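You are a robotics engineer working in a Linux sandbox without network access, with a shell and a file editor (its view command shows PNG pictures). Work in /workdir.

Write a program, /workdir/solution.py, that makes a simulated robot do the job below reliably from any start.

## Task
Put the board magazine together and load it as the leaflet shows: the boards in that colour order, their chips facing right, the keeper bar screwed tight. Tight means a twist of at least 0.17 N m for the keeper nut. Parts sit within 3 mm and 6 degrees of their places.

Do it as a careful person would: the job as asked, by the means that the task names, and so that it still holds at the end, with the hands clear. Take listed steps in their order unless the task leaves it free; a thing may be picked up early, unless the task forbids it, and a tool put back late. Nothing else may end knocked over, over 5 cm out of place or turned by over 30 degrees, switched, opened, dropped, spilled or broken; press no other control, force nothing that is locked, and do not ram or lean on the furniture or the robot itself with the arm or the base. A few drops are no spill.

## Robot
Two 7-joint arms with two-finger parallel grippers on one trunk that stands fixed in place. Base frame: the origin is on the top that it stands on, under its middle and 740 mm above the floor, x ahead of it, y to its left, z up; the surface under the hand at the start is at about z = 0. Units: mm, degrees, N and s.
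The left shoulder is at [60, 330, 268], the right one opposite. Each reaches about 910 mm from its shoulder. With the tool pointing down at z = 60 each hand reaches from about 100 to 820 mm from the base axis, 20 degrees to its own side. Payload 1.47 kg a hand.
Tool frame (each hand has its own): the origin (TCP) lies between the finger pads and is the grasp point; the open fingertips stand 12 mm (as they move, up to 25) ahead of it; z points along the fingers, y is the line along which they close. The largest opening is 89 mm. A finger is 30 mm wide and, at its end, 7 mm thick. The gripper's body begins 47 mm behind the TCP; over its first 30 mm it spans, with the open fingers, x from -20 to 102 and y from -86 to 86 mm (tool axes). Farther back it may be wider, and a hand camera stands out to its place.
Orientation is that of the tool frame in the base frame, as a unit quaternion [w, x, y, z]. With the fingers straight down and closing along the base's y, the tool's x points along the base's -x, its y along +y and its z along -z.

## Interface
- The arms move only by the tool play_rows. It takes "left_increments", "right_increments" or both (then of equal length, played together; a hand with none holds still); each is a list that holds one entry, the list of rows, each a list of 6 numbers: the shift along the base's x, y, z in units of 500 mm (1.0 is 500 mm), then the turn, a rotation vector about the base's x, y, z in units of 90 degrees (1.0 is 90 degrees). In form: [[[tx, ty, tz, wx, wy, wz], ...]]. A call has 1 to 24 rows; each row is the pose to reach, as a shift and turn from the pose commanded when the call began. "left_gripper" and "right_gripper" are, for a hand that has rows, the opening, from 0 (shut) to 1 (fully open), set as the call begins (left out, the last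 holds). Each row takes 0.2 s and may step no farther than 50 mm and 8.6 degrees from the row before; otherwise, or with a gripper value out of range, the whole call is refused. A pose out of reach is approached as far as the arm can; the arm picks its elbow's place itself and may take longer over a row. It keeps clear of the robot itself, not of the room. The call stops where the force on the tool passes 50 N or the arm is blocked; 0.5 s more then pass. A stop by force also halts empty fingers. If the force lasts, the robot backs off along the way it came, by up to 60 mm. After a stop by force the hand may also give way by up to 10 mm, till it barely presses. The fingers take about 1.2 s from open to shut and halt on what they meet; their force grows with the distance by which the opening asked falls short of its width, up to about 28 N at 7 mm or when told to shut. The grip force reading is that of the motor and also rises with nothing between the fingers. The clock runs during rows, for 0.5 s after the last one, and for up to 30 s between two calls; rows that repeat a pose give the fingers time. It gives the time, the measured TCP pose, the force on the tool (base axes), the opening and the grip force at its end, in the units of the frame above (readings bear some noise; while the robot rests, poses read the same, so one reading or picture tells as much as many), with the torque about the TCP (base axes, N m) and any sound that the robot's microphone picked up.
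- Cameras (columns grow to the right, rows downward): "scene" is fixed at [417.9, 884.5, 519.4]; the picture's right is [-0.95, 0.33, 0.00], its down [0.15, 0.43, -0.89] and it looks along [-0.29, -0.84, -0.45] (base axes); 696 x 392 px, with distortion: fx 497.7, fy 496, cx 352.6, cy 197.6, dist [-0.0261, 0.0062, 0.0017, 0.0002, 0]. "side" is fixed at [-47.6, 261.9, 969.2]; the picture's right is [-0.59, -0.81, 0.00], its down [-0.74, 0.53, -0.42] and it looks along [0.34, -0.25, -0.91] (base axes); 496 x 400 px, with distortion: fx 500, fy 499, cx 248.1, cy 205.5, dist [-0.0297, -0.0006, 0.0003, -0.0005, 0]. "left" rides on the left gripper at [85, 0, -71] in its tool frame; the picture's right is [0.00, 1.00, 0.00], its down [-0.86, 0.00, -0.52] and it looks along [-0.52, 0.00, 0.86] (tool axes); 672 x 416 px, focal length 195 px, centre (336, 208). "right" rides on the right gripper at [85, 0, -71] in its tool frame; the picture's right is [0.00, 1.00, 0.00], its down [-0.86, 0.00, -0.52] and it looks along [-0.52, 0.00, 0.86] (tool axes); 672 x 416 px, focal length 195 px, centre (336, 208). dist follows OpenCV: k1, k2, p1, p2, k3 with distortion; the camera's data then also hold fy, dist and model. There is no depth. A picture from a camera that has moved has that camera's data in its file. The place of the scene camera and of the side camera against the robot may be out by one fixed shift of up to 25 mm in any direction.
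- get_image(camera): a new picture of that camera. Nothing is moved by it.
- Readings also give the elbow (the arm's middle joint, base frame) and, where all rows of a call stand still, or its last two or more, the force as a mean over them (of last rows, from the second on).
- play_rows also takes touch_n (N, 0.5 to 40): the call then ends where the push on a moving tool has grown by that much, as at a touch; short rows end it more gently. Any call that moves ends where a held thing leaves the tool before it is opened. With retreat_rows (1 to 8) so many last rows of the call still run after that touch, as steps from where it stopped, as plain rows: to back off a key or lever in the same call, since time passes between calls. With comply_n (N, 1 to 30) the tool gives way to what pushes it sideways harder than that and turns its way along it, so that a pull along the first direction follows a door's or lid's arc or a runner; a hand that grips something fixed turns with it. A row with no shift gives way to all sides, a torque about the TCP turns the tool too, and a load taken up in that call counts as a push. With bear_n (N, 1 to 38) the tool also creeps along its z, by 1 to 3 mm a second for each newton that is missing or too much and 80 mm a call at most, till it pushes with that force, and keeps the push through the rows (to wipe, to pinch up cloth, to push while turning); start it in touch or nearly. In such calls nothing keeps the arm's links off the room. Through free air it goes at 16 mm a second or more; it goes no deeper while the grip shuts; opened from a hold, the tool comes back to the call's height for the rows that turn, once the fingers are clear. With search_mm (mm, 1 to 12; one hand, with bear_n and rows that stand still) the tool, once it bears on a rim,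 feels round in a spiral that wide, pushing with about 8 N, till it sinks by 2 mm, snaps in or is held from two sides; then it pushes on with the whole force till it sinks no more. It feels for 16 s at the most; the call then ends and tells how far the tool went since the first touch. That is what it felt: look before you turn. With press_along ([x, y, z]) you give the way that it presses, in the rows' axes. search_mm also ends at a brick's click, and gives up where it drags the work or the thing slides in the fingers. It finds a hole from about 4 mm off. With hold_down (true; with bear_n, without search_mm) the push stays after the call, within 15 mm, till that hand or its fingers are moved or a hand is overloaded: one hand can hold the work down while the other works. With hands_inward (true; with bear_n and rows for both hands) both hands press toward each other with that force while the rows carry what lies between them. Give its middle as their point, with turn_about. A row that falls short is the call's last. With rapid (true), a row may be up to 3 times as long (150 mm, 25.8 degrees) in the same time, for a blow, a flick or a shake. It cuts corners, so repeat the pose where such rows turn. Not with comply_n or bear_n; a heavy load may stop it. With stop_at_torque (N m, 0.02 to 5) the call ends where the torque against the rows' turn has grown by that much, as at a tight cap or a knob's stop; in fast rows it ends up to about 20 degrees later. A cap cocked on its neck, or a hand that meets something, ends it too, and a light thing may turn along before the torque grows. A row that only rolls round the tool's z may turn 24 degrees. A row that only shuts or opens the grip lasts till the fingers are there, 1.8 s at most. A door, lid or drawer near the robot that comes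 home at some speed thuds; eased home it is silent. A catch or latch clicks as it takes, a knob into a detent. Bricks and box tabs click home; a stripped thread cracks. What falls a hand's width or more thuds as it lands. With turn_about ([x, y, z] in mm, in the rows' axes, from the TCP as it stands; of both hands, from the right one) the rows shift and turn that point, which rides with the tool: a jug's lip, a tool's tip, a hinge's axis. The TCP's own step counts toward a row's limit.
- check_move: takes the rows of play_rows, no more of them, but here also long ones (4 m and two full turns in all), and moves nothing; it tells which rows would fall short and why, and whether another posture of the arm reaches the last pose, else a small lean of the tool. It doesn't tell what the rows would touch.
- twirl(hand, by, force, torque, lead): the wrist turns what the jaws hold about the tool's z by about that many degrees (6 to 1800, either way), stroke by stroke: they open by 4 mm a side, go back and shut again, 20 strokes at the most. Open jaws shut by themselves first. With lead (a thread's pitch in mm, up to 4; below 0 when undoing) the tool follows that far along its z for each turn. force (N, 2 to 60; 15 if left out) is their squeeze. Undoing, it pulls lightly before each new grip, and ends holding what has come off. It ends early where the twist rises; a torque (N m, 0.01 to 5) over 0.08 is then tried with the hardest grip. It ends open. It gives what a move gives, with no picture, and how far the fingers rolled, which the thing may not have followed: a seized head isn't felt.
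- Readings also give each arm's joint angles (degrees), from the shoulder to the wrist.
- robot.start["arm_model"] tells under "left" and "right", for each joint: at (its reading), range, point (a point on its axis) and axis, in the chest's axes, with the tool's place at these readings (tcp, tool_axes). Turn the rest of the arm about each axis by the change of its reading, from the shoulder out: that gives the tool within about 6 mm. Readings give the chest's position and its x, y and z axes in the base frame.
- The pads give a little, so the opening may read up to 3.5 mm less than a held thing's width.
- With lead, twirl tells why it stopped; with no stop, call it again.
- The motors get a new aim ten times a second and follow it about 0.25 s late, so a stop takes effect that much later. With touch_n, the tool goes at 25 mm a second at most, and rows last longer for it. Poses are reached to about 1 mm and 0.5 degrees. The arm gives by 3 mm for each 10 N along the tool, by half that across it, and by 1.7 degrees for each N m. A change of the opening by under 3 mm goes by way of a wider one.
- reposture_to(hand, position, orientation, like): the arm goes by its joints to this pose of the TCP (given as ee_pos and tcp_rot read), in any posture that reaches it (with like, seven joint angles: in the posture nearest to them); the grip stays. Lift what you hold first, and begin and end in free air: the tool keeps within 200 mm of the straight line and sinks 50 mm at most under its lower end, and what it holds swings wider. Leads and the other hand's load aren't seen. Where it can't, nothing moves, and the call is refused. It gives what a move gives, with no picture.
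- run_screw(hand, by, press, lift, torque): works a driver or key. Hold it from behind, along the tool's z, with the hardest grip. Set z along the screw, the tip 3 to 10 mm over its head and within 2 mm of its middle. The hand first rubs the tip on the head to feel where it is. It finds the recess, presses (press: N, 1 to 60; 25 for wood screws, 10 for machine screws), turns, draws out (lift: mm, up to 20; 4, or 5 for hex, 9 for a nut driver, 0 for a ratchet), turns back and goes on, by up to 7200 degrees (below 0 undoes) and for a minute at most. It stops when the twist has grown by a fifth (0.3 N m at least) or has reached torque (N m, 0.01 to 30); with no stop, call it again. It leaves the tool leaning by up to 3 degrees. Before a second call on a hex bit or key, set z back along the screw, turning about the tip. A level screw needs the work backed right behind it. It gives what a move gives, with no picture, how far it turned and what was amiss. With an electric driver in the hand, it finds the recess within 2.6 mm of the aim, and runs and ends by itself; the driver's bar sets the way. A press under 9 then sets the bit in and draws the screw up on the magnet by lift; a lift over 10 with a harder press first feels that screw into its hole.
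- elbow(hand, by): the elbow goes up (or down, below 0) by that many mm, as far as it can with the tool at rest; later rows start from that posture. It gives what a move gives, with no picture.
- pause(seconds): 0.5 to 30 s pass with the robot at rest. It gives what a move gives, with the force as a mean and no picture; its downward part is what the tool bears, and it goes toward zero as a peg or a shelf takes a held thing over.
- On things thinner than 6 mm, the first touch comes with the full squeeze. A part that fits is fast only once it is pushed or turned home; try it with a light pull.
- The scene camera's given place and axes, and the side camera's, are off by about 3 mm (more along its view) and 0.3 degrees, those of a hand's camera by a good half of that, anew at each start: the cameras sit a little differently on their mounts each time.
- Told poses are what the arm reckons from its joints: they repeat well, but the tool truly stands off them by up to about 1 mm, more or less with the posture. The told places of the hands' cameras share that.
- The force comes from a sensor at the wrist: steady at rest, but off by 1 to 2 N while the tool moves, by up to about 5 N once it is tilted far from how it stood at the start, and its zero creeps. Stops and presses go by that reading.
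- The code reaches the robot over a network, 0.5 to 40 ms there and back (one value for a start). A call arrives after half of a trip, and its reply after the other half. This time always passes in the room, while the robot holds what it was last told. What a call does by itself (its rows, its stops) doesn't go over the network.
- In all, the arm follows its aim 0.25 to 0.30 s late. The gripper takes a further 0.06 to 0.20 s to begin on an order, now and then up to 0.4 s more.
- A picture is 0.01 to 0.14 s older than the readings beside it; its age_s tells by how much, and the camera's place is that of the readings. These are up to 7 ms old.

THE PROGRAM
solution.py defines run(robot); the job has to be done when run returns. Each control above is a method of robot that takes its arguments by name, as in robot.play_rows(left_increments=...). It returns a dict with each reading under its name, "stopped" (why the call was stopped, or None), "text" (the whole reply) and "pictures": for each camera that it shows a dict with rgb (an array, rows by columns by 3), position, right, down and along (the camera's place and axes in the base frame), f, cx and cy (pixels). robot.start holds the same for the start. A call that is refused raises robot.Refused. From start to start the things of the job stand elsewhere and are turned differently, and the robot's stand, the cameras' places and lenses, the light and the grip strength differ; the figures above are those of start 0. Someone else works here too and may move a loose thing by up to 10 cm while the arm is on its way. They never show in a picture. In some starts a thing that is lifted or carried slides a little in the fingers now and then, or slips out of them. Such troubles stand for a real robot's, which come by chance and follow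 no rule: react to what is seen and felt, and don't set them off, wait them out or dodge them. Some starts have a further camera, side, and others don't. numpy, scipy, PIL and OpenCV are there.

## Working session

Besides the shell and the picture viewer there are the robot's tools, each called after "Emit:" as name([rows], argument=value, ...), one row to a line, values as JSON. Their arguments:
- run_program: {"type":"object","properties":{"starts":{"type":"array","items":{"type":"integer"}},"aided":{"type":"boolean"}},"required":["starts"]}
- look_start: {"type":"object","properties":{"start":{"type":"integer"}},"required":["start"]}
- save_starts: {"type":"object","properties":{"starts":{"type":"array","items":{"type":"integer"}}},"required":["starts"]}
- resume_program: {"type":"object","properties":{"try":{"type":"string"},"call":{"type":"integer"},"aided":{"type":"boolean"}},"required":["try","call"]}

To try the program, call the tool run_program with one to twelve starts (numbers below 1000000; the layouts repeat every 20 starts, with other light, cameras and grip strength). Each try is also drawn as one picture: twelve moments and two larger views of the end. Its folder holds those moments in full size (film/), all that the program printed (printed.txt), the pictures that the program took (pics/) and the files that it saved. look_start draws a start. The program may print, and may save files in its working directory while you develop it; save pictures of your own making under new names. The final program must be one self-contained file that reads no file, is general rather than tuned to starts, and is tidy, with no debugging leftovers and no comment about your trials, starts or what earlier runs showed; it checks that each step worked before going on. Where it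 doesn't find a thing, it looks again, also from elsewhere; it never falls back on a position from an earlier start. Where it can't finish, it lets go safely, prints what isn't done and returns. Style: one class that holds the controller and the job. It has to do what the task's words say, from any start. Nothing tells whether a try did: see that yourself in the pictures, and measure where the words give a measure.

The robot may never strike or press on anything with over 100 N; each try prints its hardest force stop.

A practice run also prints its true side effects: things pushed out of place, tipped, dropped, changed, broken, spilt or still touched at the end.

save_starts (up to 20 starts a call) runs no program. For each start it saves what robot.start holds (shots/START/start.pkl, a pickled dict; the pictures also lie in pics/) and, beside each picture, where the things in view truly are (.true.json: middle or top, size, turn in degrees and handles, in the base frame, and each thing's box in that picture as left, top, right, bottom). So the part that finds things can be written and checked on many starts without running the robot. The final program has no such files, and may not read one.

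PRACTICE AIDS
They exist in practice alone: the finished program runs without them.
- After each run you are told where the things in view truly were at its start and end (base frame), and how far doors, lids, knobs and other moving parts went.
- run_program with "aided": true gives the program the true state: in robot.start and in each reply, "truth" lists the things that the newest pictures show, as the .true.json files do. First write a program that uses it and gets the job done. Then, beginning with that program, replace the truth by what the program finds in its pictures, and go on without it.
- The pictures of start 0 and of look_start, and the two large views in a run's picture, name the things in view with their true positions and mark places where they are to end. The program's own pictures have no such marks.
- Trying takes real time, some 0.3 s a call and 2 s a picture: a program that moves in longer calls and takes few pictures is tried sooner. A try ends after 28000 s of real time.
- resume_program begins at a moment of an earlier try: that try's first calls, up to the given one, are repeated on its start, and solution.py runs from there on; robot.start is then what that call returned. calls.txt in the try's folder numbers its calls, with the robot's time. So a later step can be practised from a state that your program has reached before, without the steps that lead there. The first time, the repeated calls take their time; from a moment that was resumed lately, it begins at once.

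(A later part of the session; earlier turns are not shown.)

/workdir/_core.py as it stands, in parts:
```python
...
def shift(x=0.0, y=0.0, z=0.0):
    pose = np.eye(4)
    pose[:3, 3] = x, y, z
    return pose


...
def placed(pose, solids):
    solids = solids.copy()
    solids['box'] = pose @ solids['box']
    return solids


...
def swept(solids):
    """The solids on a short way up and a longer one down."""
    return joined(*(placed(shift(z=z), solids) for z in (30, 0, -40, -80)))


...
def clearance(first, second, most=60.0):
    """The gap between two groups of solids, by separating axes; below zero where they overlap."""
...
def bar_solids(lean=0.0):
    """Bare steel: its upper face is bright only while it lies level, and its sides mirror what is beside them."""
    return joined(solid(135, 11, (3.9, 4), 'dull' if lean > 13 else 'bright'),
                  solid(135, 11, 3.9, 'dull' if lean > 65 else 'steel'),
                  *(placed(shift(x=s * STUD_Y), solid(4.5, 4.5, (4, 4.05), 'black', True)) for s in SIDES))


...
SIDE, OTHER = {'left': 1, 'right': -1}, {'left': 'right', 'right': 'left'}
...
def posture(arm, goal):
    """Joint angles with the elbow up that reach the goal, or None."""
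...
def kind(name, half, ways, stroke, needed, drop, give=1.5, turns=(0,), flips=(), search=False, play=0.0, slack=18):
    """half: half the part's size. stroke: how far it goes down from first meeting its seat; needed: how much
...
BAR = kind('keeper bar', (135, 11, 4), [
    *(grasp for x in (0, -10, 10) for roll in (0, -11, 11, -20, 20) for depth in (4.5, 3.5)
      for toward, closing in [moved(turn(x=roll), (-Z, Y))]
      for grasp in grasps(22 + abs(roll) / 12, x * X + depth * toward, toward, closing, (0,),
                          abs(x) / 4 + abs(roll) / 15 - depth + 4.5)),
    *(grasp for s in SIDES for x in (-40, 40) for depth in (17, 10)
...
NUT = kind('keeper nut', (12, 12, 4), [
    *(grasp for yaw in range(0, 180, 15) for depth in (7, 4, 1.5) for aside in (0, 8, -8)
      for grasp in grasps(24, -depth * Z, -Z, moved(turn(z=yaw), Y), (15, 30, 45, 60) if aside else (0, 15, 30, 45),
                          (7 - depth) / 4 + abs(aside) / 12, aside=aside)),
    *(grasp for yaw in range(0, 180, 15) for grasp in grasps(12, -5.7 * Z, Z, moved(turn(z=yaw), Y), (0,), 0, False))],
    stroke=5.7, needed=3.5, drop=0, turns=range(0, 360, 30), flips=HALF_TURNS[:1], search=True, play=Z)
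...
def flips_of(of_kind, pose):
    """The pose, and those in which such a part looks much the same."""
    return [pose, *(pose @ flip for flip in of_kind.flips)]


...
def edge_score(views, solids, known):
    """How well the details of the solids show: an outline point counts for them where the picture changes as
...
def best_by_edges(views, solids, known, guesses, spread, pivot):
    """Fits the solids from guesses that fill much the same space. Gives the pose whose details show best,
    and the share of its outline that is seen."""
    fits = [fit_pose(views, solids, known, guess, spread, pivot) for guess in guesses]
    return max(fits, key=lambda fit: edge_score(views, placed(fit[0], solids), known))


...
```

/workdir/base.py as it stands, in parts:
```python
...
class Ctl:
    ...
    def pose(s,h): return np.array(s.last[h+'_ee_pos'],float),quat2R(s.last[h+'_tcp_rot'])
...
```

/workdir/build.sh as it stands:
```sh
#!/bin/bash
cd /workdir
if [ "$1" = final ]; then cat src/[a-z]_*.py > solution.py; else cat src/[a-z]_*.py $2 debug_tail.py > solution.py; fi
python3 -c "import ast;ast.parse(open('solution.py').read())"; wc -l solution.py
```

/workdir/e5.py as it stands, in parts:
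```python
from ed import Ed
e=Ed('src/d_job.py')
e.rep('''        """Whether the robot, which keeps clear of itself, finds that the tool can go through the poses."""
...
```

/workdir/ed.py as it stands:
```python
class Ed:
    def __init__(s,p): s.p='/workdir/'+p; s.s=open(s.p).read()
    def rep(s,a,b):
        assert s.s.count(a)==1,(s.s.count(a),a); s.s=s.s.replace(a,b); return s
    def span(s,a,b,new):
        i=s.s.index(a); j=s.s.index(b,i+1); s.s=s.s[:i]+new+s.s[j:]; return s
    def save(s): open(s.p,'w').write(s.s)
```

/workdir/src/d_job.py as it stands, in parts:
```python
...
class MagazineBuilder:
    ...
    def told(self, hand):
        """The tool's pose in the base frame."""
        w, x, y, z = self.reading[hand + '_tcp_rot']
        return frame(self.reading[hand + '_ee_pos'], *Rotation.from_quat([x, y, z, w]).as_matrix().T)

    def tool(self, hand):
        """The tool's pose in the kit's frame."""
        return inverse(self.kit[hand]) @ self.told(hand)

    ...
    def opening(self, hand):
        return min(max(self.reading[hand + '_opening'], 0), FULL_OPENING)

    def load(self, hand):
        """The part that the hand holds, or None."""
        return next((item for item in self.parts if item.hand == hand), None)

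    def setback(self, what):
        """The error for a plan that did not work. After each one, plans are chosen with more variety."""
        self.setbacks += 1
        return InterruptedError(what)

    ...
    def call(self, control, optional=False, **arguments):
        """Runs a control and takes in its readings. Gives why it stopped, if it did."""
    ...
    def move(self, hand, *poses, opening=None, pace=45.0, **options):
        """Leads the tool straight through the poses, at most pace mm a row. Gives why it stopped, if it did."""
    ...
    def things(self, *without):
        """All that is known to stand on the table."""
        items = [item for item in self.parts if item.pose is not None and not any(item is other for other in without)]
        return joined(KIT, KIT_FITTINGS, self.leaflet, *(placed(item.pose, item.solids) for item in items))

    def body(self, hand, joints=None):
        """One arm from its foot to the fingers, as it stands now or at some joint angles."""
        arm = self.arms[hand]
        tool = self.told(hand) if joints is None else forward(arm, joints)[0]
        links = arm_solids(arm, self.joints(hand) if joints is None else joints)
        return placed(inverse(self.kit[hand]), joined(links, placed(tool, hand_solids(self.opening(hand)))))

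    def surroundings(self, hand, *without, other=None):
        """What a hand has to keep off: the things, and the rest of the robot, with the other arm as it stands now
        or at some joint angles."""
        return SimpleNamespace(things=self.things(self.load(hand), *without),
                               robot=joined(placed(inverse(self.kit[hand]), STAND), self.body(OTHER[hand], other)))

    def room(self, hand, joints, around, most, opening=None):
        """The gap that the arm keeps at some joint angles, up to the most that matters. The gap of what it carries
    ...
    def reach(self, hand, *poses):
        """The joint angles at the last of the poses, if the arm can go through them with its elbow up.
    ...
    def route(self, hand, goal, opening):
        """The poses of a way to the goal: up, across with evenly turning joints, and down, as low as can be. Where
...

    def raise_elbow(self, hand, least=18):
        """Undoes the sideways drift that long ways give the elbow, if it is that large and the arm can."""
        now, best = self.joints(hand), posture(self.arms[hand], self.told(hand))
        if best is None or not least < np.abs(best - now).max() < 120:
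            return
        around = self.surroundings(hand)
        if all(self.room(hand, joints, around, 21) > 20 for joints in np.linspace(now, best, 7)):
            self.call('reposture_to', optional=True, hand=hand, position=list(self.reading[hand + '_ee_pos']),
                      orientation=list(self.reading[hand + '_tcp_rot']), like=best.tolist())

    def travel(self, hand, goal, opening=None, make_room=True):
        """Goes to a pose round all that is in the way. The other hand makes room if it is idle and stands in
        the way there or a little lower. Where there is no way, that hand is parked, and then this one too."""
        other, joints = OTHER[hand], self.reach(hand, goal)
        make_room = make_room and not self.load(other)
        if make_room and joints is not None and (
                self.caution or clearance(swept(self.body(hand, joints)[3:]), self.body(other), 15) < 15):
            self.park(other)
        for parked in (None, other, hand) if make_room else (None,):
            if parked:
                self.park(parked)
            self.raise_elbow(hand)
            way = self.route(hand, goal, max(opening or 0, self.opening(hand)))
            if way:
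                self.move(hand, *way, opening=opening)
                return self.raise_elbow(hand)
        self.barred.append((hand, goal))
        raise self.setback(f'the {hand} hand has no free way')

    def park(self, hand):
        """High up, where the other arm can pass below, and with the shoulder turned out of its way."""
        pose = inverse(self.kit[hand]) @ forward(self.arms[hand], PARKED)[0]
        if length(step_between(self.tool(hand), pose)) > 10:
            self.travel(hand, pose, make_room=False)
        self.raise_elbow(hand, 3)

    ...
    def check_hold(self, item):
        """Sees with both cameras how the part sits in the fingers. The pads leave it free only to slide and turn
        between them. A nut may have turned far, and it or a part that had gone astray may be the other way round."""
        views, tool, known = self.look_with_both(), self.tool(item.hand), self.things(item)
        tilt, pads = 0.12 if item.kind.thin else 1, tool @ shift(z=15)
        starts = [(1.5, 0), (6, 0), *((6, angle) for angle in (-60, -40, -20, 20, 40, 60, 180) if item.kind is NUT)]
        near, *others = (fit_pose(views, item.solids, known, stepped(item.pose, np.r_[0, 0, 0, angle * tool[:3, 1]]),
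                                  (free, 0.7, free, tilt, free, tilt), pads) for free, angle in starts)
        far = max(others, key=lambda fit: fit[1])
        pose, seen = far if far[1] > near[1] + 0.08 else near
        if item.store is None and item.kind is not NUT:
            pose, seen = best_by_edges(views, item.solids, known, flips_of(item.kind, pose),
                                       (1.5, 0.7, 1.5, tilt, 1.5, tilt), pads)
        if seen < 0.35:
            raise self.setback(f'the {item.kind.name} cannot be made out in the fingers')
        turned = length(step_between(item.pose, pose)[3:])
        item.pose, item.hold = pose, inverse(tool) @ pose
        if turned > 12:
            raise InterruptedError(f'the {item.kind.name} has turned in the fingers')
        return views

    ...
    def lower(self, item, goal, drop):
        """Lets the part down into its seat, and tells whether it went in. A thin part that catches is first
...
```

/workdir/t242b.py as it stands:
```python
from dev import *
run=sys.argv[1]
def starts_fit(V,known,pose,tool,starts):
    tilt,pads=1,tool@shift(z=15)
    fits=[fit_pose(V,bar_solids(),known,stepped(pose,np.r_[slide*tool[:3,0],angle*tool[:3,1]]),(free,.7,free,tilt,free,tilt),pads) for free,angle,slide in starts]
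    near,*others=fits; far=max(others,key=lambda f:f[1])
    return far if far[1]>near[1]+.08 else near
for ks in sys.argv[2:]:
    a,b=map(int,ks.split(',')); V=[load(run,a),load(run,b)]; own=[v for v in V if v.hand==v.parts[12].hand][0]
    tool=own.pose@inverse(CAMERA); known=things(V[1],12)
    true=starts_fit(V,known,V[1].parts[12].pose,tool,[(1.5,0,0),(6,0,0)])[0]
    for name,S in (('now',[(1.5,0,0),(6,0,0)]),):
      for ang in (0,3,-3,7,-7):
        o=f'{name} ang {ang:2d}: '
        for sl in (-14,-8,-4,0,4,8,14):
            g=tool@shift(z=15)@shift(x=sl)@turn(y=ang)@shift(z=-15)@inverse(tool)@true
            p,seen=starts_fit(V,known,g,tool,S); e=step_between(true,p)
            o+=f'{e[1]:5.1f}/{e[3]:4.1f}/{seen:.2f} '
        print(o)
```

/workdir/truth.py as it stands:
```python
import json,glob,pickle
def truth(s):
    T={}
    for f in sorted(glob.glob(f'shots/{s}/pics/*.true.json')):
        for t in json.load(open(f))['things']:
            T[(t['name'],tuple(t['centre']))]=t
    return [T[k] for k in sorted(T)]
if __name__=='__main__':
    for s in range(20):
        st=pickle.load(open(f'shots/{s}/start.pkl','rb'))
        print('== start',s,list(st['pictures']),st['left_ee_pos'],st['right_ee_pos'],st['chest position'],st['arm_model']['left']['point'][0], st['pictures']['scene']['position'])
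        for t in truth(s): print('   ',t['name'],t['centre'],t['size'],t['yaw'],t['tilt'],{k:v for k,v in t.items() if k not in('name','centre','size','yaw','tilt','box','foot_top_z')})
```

```bash
cd /workdir; export OMP_NUM_THREADS=1 OPENBLAS_NUM_THREADS=1; python3 - <<'E'
import glob,re
for f in sorted(glob.glob('runs/02[25]_*/log.txt')+glob.glob('runs/03[02]_*/log.txt')):
    for l in open(f):
        m=re.search(r'INSTALL ([a-z]+)',l)
        if m: k=m[1]
        m=re.search(r'hold change \[(.*?)\]',l)
        if m and k!='nut':
            a=[float(x) for x in m[1].split()]
            if max(abs(a[0]),abs(a[2]))>3.5 or abs(a[4])>3: print(f[5:17],k,a[0],a[2],a[4],end=' | ')
E
echo; python3 - <<'E'
from ed import Ed
e=Ed('t242b.py')
e.rep("    return far if far[1]>near[1]+.08 else near","""    pose=(far if far[1]>near[1]+.08 else near)[0]
    return best_by_edges(V,bar_solids(),known,[pose@shift(x=s) for s in range(-15,16,5)],(1.5,.7,1.5,tilt,1.5,tilt),pads)""")
e.rep("for ang in (0,3,-3,7,-7)","for ang in (0,5)")
e.rep("    for name,S in","    print([round(edge_score(V,placed(true@shift(x=s),bar_solids()),known)) for s in range(-16,17,2)])\n    for name,S in")
e.save()
E
time python3 t242b.py 033_start242 1,2 3,4
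```

```text
022_start121 plate -1.2 -3.3 4.3 | 022_start121 board -0.4 -5.7 4.1 | 022_start128 board -3.0 -12.9 6.8 | 022_start131 plate -0.9 -2.6 3.3 | 022_start136 board 0.2 -4.4 0.5 | 022_start136 board -0.2 -7.2 0.2 | 022_start136 board 0.8 -5.0 -0.3 | 022_start137 board 2.0 -10.3 -1.2 | 022_start138 plate 2.3 -5.2 -5.8 | 022_start138 board 0.6 -7.0 0.2 | 022_start138 board 0.9 -7.0 0.3 | 022_start139 wall -0.2 -13.9 0.4 | 022_start139 board 0.8 -3.7 -0.1 | 022_start139 board 1.7 -4.4 0.3 | 025_start166 board 1.0 -7.1 -0.1 | 025_start174 wall 0.0 -4.9 -0.1 | 025_start176 plate -1.4 -4.8 -3.2 | 025_start176 board 1.1 -4.6 -0.5 | 025_start176 board 1.1 -4.7 -0.1 | 030_start180 plate -2.1 -3.5 4.3 | 030_start180 board 0.3 -6.8 -0.1 | 030_start180 board 0.4 -5.1 -0.2 | 030_start191 board 0.4 -5.0 -0.1 | 030_start193 plate 2.6 -3.1 -4.1 | 030_start193 board 0.2 -4.9 0.5 | 030_start193 board 1.3 -4.6 2.2 | 030_start194 plate -2.1 -5.8 6.7 | 030_start194 board 0.8 -10.4 -0.4 | 032_start242 board 1.0 -3.6 0.1 | 032_start242 bar -10.7 -0.4 0.2 | 032_start242 bar -13.0 -1.8 -4.7 | 032_start244 board 1.4 -8.1 0.9 | 032_start244 board 0.9 -5.5 -0.4 | 032_start244 board 0.5 -7.5 -0.6 | 032_start249 wall -1.7 -6.4 0.0 | 032_start249 board 1.8 -3.9 0.5 | 032_start249 board -0.7 -3.9 -1.0 | 032_start254 plate -2.3 -5.3 5.7 | 
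[16, 18, 17, 18, 19, 25, 46, 68, 92, 77, 46, 27, 10, -7, -12, -16, -23]
now ang  0:   0.0/-0.0/0.65   0.1/-0.0/0.65   0.1/ 0.0/0.65  -0.0/-0.0/0.65  -0.0/ 0.0/0.65   0.1/ 0.0/0.65   0.0/ 0.0/0.65 
now ang  5:  -0.0/-0.0/0.65   0.0/ 0.0/0.66   0.0/-0.0/0.65   0.0/-0.0/0.65  -0.0/ 0.0/0.65   0.1/ 0.0/0.65   0.0/ 0.0/0.65 
[41, 42, 43, 43, 45, 57, 77, 107, 130, 115, 80, 53, 30, 21, 17, 14, 3]
now ang  0:  -0.0/-0.0/0.66   0.1/-0.0/0.66  -0.0/-0.0/0.66  -0.0/-0.0/0.66  -0.0/-0.0/0.66   0.1/-0.0/0.66   0.0/-0.0/0.66 
now ang  5:   0.1/-0.0/0.66   0.1/-0.0/0.66  -0.0/-0.0/0.66  -0.0/-0.0/0.66   0.2/-0.0/0.67   0.1/ 0.0/0.66   0.0/-0.0/0.66 
real	0m53.268s
user	0m52.250s
sys	0m0.069s
```

```bash
cd /workdir; export OMP_NUM_THREADS=1 OPENBLAS_NUM_THREADS=1; python3 - <<'E'
from ed import Ed
e = Ed('src/d_job.py')
e.rep('''        between them. A nut may have turned far, and it or a part that had gone astray may be the other way round."""''',
'''        between them. A nut may have turned far, and it or a part that had gone astray may be the other way round.
        Only the ends of the bar show how far it has slid along."""''')
e.rep('''        if item.store is None and item.kind is not NUT:
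            pose, seen = best_by_edges(views, item.solids, known, flips_of(item.kind, pose),
                                       (1.5, 0.7, 1.5, tilt, 1.5, tilt), pads)
''', '''        if item.kind is BAR or item.kind.thin and item.store is None:
            alike = flips_of(item.kind, pose) if item.kind.thin else [pose @ shift(x=x) for x in range(-15, 16, 5)]
            pose, seen = best_by_edges(views, item.solids, known, alike, (1.5, 0.7, 1.5, tilt, 1.5, tilt), pads)
''')
e.save()
E
awk 'length>120' src/*
./mockall.sh "0" "2" "5" "16" ; for s in 0 2 5 16; do tail -3 m/out_$s.txt; done; grep -h "noroute\|!! " runs/032_start244/log.txt runs/032_start241/log.txt | cut -c1-330
```

```text
 1 MOCK 631 hand left other -5.5 [ 21.7 111.2 181.1]
 1 the magazine is built, loaded and screwed tight
 1 0 sim 1108 real 208 pictures 128
 1 the magazine is built, loaded and screwed tight
 1 2 sim 1074 real 170 pictures 126
 2 the left hand has no free way; trying again
 1 the left hand is not parked, as the left hand has no free way
 1 5 sim 816 real 195 pictures 113
 1 the magazine is built, loaded and screwed tight
 1 16 sim 1061 real 184 pictures 125
  974.3    89 !! move the left arm did not get there: it fell short goal [-139.4 -339.1   63.8 -163.9  -43.9   36.3] at [-133.8 -337.    64.8 -163.9  -44.    36.6] [ 50.  36.  32. 105.   9.  50. 102.] [ 29. -35.   0.  78.   1.  72.  -1.] t: 974.3 left_ee_pos: [100.5, -217.6, 64.8] left_tcp_rot: [-0.057, 0.942, 0.255, -0.211] lef
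  975.8    90   noroute left from [-133.4 -337.    65.1] to [-139.4 -339.1   63.8] [ 75.  31.   2. 103.  29.  55.  89.] room 30 piece 0 vs beige [56.  0.  4.] 20 | [ 77.  32.   1. 103.  30.  55.  89.] room 30 piece 0 vs beige [56.  0.  4.] 20 |
  975.8    91   noroute left from [-133.4 -337.    65.1] to [-139.4 -339.1   63.8] [ 75.  31.   2. 103.  29.  55.  89.] room 30 piece 0 vs beige [56.  0.  4.] 20 | [ 77.  32.   1. 103.  30.  55.  89.] room 30 piece 0 vs beige [56.  0.  4.] 20 |
  987.5    93   noroute left from [ 92.2  57.7 805.8] to [-139.4 -339.1   63.8] [ 30. -35.   0.  78.   0.  72.   0.] room 30 piece 0 vs beige [56.  0.  4.] 20 | [ 77.  32.   1. 103.  30.  55.  89.] room 30 piece 0 vs beige [56.  0.  4.] 20 |
  987.5    93 !! travel the left hand has no free way
 1074.0   113 !! move the right arm did not get there: it fell short goal [  -9.6 -157.3  213.1  -94.4  122.6   24.6] at [  -9.6 -156.2  208.1  -94.3  122.7   24.6] [ 33. -50.  26. 166.  47.  41. 129.] [ 21. -26.  -8. 153.  46.  71.  57.] t: 1074.0 left_ee_pos: [288.5, 114.1, 211.6] left_tcp_rot: [0.214, 0.772, 0.495, -0.337] le
  963.7   100   noroute left from [ 83.9 222.7 198.5] to [ -81.7 -368.1   69.1] [-22.  -5.  -1. 132.  20.  96.  22.] room 30 piece 0 vs beige [56.  0.  4.] 20 | [ 81.  32.  -0.  99.   0.  48. 111.] room 30 piece 19 vs unknown [-173.1 -450.8  155.5] 15.5 |
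  963.7   102   noroute left from [ 83.9 222.7 198.5] to [ -81.7 -368.1   69.1] [-22.  -5.  -1. 132.  20.  96.  22.] room 30 piece 0 vs beige [56.  0.  4.] 20 | [ 81.  32.  -0.  99.   0.  48. 111.] room 30 piece 19 vs unknown [-173.1 -450.8  155.5] 15.5 |
  975.6   103   noroute left from [ 91.6  56.4 805.1] to [ -81.7 -368.1   69.1] [ 30. -35.   0.  78.  -0.  72.   0.] room 30 piece 0 vs beige [56.  0.  4.] 20 | [ 81.  32.  -0.  99.   0.  48. 111.] room 30 piece 19 vs unknown [-173.1 -450.8  155.5] 15.5 |
  975.6   103 !! travel the left hand has no free way
```

```bash
cd /workdir; cat m/out_5.txt | tail -22; echo; cat m/out_0.txt | tail; ls m | grep -i "log" | head; f=$(ls -t m/*log*5* | head -1); echo $f; n=$(grep -n "INSTALL nut14" $f | head -1 | cut -d: -f1); sed -n "$n,$((n+28))p" $f | cut -c1-290
```

```text
 1 MOCK 71 hand right wall11 -5.1 [130.6 0. 97.7]
 1 MOCK 816 unreachable left 815.500000000008 [278.2 173.5 820.6] [-43.4 31.4 173. 63.5 -85.9 118.2 34.7]
 1 the left arm did not get there: it fell short; trying again
 31 the left hand has no free way; trying again
 1 stopped, as the keeper nut could not be put in. Not done: the keeper nuts
 2 the left hand has no free way; trying again
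 1 the left hand is not parked, as the left hand has no free way
 1 5 sim 816 real 195 pictures 113

 1 MOCK 631 hand left other -5.5 [ 21.7 111.2 181.1]
 1 the magazine is built, loaded and screwed tight
 1 0 sim 1108 real 208 pictures 128
log0.txt
log1.txt
log10.txt
log11.txt
log12.txt
log13.txt
log14.txt
log15.txt
log16.txt
log17.txt
m/log5.txt
  793.5   148 INSTALL nut14  goal [   0.  -123.5  141.     0.     0.     0. ]
  793.5   148 LOCATE nut14
  793.5   151   noroute left from [ 22.6 251.6 199. ] to [-245.9 -197.1   69.6] [-31. -20.  -0. 148.  33.  88.  36.] room 30 piece 0 vs beige [56.  0.  4.] 20 | [ 93.  12.   0. 131.   0.  37.  93.] room 30 piece 0 vs beige [56.  0.  4.] 20 |
  793.5   151 park right
  802.0   151     r repos {'optional': True} [  41.6 -245.5  806.7] F [0, 0, 0] op 38.0 [30, -35, 0, 78, 0, 72, 0]  
  806.9   153     l play_  [ -60.2 -152.9  268. ] F [0, 0, 0] op 88.8 [4, -18, 57, 120, 18, 67, 68]  
  809.4   153     l play_  [-246.  -197.4   69.7] F [0, 0, 0] op 88.8 [-29, -24, 121, 129, 31, 42, 71]  
  809.4   153   fit register 1 0.0 moved [0. 0. 0. 0. 0. 0.] at [0. 0. 0. 0. 0. 0.]
  809.4   153   look 112 l False [-162.6 -197.1  139.1] kit [284.04  70.03   0.     0.     0.     0.  ]
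  809.4   153 park right
  809.4   154   veto left [-246.2 -197.1   70. ] -> [-245.9 -197.1   69.6] 39 left hand would fall short: row 3
  809.4   156   noroute left from [-246.2 -197.1   70. ] to [-245.9 -197.1   69.6] [-29. -24. 121. 129.  31.  42.  71.] room 24.7 piece 2 vs unknown [-344.  -70.  310.] 8.2 | [ 93.  12.   0. 131.   0.  37.   3.] room 30 piece 18 vs unknown [-260.3 -339.9  268.6] 17.8 |
  809.4   156 park right
  809.4   158   noroute left from [-246.2 -197.1   70. ] to [-245.9 -197.1   69.6] [-29. -24. 121. 129.  31.  42.  71.] room 24.7 piece 2 vs unknown [-344.  -70.  310.] 8.2 | [ 93.  12.   0. 131.   0.  37.   3.] room 30 piece 18 vs unknown [-260.3 -339.9  268.6] 17.8 |
  809.4   158 park left
  814.3   159 MOCK unreachable left 815.500000000008 [278.2 173.5 820.6] [-43.4  31.4 173.   63.5 -85.9 118.2  34.7]
  816.0   159 !! move the left arm did not get there: it fell short goal [ 42.3 106.3 806.1 134.9 -36.2  86. ] at [ -5.5  73.1 808.1 140.3 -37.6  83.4] [-43.  31. 173.  64. -86. 118.  35.] [ 30. -35.  -0.  78.  -0.  72.   0.] 
  816.0   159 LOCATE nut14
  816.0   159 park right
  816.0   160   noroute left from [ -5.5  73.1 808.1] to [-220.7 -197.1   64. ] [-43.  31. 173.  64. -86. 118.  35.] room 30 piece 0 vs beige [56.  0.  4.] 20 | [ 80.  17.   1. 127.  34.  47.  54.] room 30 piece 0 vs beige [56.  0.  4.] 20 |
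  816.0   160 park right
  816.0   160   noroute left from [ -5.5  73.1 808.1] to [-220.7 -197.1   64. ] [-43.  31. 173.  64. -86. 118.  35.] room 30 piece 0 vs beige [56.  0.  4.] 20 | [ 80.  17.   1. 127.  34.  47.  54.] room 30 piece 0 vs beige [56.  0.  4.] 20 |
  816.0   160 park left
  816.0   160   noroute left from [ -5.5  73.1 808.1] to [ 42.3 106.3 806.1] [-43.  31. 173.  64. -86. 118.  35.] room 30 piece 0 vs beige [56.  0.  4.] 20 | [ 30. -35.  -0.  78.  -0.  72.   0.] room 30 piece 0 vs beige [56.  0.  4.] 20 |
  816.0   160 !! travel the left hand has no free way
  816.0   160 LOCATE nut14
  816.0   160 park right
  816.0   161   noroute left from [ -5.5  73.1 808.1] to [-245.9 -197.1   69.6] [-43.  31. 173.  64. -86. 118.  35.] room 30 piece 0 vs beige [56.  0.  4.] 20 | [ 93.  12.   0. 131.   0.  37.  93.] room 30 piece 17 vs unknown [-260.3 -339.9  268.6] 14.3 |
  816.0   161 park right
```

```bash
cd /workdir; python3 - <<'E'
import glob,re,collections
out=collections.Counter(); big=[]
for f in sorted(glob.glob('runs/022_*/log.txt')+glob.glob('runs/03[02]_*/log.txt')):
    ref={}; last={}
    for l in open(f):
        m=re.search(r' ([lr]) (play_|repos).* op \S+ \[(.*?)\]',l)
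        if not m: continue
        J=[int(x) for x in m[3].split(',')]; h=m[1]
        if m[2]=='repos':
            if h in ref and h in last:
                sw=abs(J[0]-ref[h][0]); d=abs(last[h][2]-J[2]); out[(sw//25*25,d//20*20)]+=1
                if d>55: big.append((f[5:17],l.split()[0],h,ref[h][0],J[0],last[h][2]))
            ref[h]=J
        elif abs(J[2])>70: big.append((f[5:17],l.split()[0],h,'play',J[:3]))
        last[h]=J
for s in range(0,176,25): print(s,[out[(s,d)] for d in range(0,121,20)])
print(big[:24],len(big))
E
grep -n "def reposture_to" -A22 mock.py | cut -c1-220; sed -n 1,12p mock.py | cut -c1-200; tail -12 mock.py | cut -c1-200
```

```text
0 [218, 114, 11, 0, 0, 0, 0]
25 [311, 210, 6, 3, 0, 0, 0]
50 [62, 231, 47, 1, 0, 0, 0]
75 [7, 20, 25, 2, 0, 0, 0]
100 [1, 2, 12, 5, 1, 0, 0]
125 [0, 3, 0, 0, 0, 0, 0]
150 [0, 1, 0, 0, 0, 0, 0]
175 [0, 0, 0, 0, 0, 0, 0]
[('022_start123', '816.1', 'l', 'play', [-10, -29, 71]), ('022_start123', '818.2', 'l', 'play', [-12, -28, 74]), ('022_start123', '819.4', 'l', 'play', [-12, -28, 74]), ('022_start123', '824.2', 'l', -16, 61, 74), ('022_start123', '1501.5', 'l', 3, 29, 66), ('022_start125', '1033.2', 'l', 29, 94, 60), ('022_start127', '680.3', 'l', 'play', [21, -29, -83]), ('022_start127', '682.7', 'l', 46, -58, -83), ('022_start131', '881.7', 'l', 'play', [-6, -41, 75]), ('022_start131', '884.0', 'l', 23, 70, 75), ('022_start137', '650.1', 'l', 'play', [-8, -54, -73]), ('022_start137', '652.2', 'l', 45, -68, -73), ('022_start138', '245.6', 'l', -15, 91, 67), ('030_start185', '939.4', 'l', 'play', [-28, -25, 119]), ('030_start187', '702.5', 'l', 'play', [12, -16, -72]), ('030_start187', '704.6', 'l', 46, -56, -72), ('030_start193', '271.8', 'l', -15, 95, 66), ('032_start240', '659.1', 'l', 30, -89, -59), ('032_start240',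 '942.1', 'l', -21, 82, 58), ('032_start241', '687.8', 'l', 30, 94, 64), ('032_start242', '363.2', 'l', -13, 76, 65), ('032_start242', '373.8', 'l', 76, 34, -56), ('032_start244', '765.5', 'l', -68, 42, 58), ('032_start245', '920.6', 'l', 'play', [-26, -26, 118])] 30
120:    def reposture_to(s,hand,position,orientation,like):
121-        s.j[hand]=follow(s.arm[hand],s.tool(hand),like,limit=0); s.cmd[hand]=s.tool(hand); s.t+=2.5; return s.read()
122-    def twirl(s,hand,**k):
123-        T=s.tool(hand); p=min((p for p in s.P if p.kind is NUT),key=lambda p:length((p.pose-T)[:3,3]))
124-        G['_log']('MOCK twirl',(inverse(T)@p.pose)[:3,3]); p.pose=shift(*p.pose[:2,3],135); s.t+=165
125-        return s.read('the twist at the wrist rose to the torque asked for')
126-    def get_image(s,camera):
127-        told=s.tool(camera)@CAMERA; v=SimpleNamespace(pose=told@s.mount[camera],focal=195.,centre=np.array([335.5,207.5]))
128-        R=joined(s.stand(),*map(s.body,HANDS)); R['paint']='paper'
129-        sizes=length(R['box'][:,:3,:3],axis=1); R['paint'][np.sort(sizes,1)[:,1]<17]='black'
130-        scene=joined(s.fixed,s.decor,R,*(placed(p.pose,p.solids) for p in s.P))
131-        rr,cc=np.mgrid[:416,:672]; rays=rays_through(v,np.column_stack([cc.ravel(),rr.ravel()])).reshape(416,672,3)
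132-        depth=np.full((416,672),np.inf); im=np.zeros((416,672,3),np.float32)+PAINT['room']
133-        for i in range(len(scene)):
134-            px,d=project(v,moved(scene['box'][i],EDGES[False][:,:2].reshape(-1,3)))
135-            if d.max()<1: continue
136-            lo,hi=np.clip([px.min(0),px.max(0)+2],0,(672,416)).astype(int)
137-            sl=np.s_[lo[1]:hi[1],lo[0]:hi[0]]; r=rays[sl]
138-            if not r.size: continue
139-            t=cast(v.pose[:3,3],r.reshape(-1,3),scene[i:i+1])[0].reshape(r.shape[:2])
140-            m=t<depth[sl]; depth[sl][m]=t[m]; im[sl][m]=PAINT[scene['paint'][i]]
141-        im=cv2.GaussianBlur(im,(0,0),.7)+rng.normal(size=im.shape)*2
142-        return {'pictures':{camera:dict(rgb=np.clip(im,0,255).astype(np.uint8),position=told[:3,3],right=told[:3,0],down=told[:3,1],along=told[:3,2],f=195.,cx=336.,cy=208.)}}
import sys,pickle,time,glob,numpy as np,cv2
from truth import truth
S=int(sys.argv[1]); SLIPS=dict(x.split(':') for x in sys.argv[2:])   # liftnumber:mode
G={'LOGNAME':f'm/log{S}.txt','VIEWNAME':f'm/views{S}.pkl'}
exec(compile(''.join(open(f).read() for f in sorted(glob.glob('src/[a-z]_*.py')))+open('debug_tail.py').read(),'_core.py','exec'),G); globals().update({k:v for k,v in G.items() if not k.startswith('__

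import os; rng=np.random.default_rng(int(os.environ.get('SEED',S)))
NUTS={0:[(55,450),(100,-4)],1:[(34,207),(152,-248)],2:[(396,-268),(463,398)],3:[(346,349),(459,-249)],4:[(70,-218),(164,488,44)],5:[(38,-127),(135,59)],6:[(174,-312),(533,275)],7:[(79,-234),(235,512)]
class Mock:
    class Refused(Exception): pass
    def __init__(s):
        st=pickle.load(open(f'shots/{S}/start.pkl','rb')); s.st=st; s.t=0
        depth=np.full((416,672),np.inf); im=np.zeros((416,672,3),np.float32)+PAINT['room']
        for i in range(len(scene)):
            px,d=project(v,moved(scene['box'][i],EDGES[False][:,:2].reshape(-1,3)))
            if d.max()<1: continue
            lo,hi=np.clip([px.min(0),px.max(0)+2],0,(672,416)).astype(int)
            sl=np.s_[lo[1]:hi[1],lo[0]:hi[0]]; r=rays[sl]
            if not r.size: continue
            t=cast(v.pose[:3,3],r.reshape(-1,3),scene[i:i+1])[0].reshape(r.shape[:2])
            m=t<depth[sl]; depth[sl][m]=t[m]; im[sl][m]=PAINT[scene['paint'][i]]
        im=cv2.GaussianBlur(im,(0,0),.7)+rng.normal(size=im.shape)*2
        return {'pictures':{camera:dict(rgb=np.clip(im,0,255).astype(np.uint8),position=told[:3,3],right=told[:3,0],down=told[:3,1],along=told[:3,2],f=195.,cx=336.,cy=208.)}}
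m=Mock(); t=time.time(); G['run'](m); print(S,'sim',round(m.t),'real',round(time.time()-t),'pictures',len(G['_VIEWS']))
```

```bash
cd /workdir; export OMP_NUM_THREADS=1 OPENBLAS_NUM_THREADS=1; python3 - <<'E'
from ed import Ed
e = Ed('src/d_job.py')
e.span('    def raise_elbow(self, hand, least=18):', '    def park(self, hand):', '''    def raise_elbow(self, hand, least=18):
        """Undoes the sideways drift that long ways give the elbow, if it is that large and the arm can.
        A very large change of posture is made only high above all things."""
        now, best = self.joints(hand), posture(self.arms[hand], self.told(hand))
        change, around = 0 if best is None else np.abs(best - now).max(), self.surroundings(hand)
        if change > 120 and self.tool(hand)[2, 3] > 450 or least < change <= 120 and all(
                self.room(hand, joints, around, 21) > 20 for joints in np.linspace(now, best, 7)):
            self.call('reposture_to', optional=True, hand=hand, position=list(self.reading[hand + '_ee_pos']),
                      orientation=list(self.reading[hand + '_tcp_rot']), like=best.tolist())

    def travel(self, hand, goal, opening=None, make_room=True, in_one=False):
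        """Goes to a pose round all that is in the way. The other hand makes room if it is idle and stands in
        the way there or a little lower. Where there is no way, that hand is parked, and then this one too.
        A wide swing of the shoulder is made in two halves, so that the elbow does not drift far."""
        other, joints = OTHER[hand], self.reach(hand, goal)
        make_room = make_room and not self.load(other)
        if make_room and joints is not None and (
                self.caution or clearance(swept(self.body(hand, joints)[3:]), self.body(other), 15) < 15):
            self.park(other)
        for parked in (None, other, hand) if make_room else (None,):
            if parked:
                self.park(parked)
            self.raise_elbow(hand)
            way = self.route(hand, goal, max(opening or 0, self.opening(hand)))
            if way and not in_one and joints is not None and abs(joints[0] - self.joints(hand)[0]) > 100:
                self.move(hand, *way[:len(way) // 2], opening=opening)
                return self.travel(hand, goal, opening, make_room, True)
            if way:
                self.move(hand, *way, opening=opening)
                return self.raise_elbow(hand)
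        self.barred.append((hand, goal))
        raise self.setback(f'the {hand} hand has no free way')

''')
e.save()
E
awk 'length>120' src/*; grep -o "NUTS=.*" mock.py | cut -c1-700; timeout 575 ./mockall.sh 5 1 4 7; for s in 5 1 4 7; do echo == $s; grep -v "hand right wall1" m/out_$s.txt | tail -6; done
```

```text
NUTS={0:[(55,450),(100,-4)],1:[(34,207),(152,-248)],2:[(396,-268),(463,398)],3:[(346,349),(459,-249)],4:[(70,-218),(164,488,44)],5:[(38,-127),(135,59)],6:[(174,-312),(533,275)],7:[(79,-234),(235,512)],8:[(151,-66),(282,524)],9:[(121,199),(176,-234)],10:[(382,442),(403,-27)],11:[(176,-14),(553,373)],12:[(180,464),(218,-278)],13:[(150,461),(214,-296)],14:[(155,-243),(243,463)],15:[(320,-248,45),(408,281)],16:[(93,87),(218,442)],17:[(106,83),(147,451)],18:[(97,195),(265,-207)],19:[(262,534),(278,-290)]}
== 5
 1 the magazine is built, loaded and screwed tight
 1 5 sim 1063 real 155 pictures 125
== 1
 1 the magazine is built, loaded and screwed tight
 1 1 sim 1136 real 172 pictures 124
== 4
 1 the keeper nut has turned in the fingers; trying again
 1 the magazine is built, loaded and screwed tight
 1 4 sim 1125 real 150 pictures 130
== 7
 1 the magazine is built, loaded and screwed tight
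 1 7 sim 1126 real 163 pictures 124
```

```bash
cd /workdir; for s in 5 1 4 7; do python3 - m/log$s.txt <<'E'
import re,sys
J=[abs(int(m[1].split(',')[2])) for l in open(sys.argv[1]) for m in [re.search(r' [lr] play_.* op \S+ \[(.*?)\]',l)] if m]
print(sys.argv[1],sorted(J)[-4:],sum('noroute' in l for l in open(sys.argv[1])))
E
done
./build.sh dev; cp -r src src_034
```

```text
m/log5.txt [44, 46, 47, 47] 3
m/log1.txt [46, 50, 52, 53] 1
m/log4.txt [52, 53, 53, 55] 0
m/log7.txt [51, 51, 52, 56] 0
2008 solution.py
```

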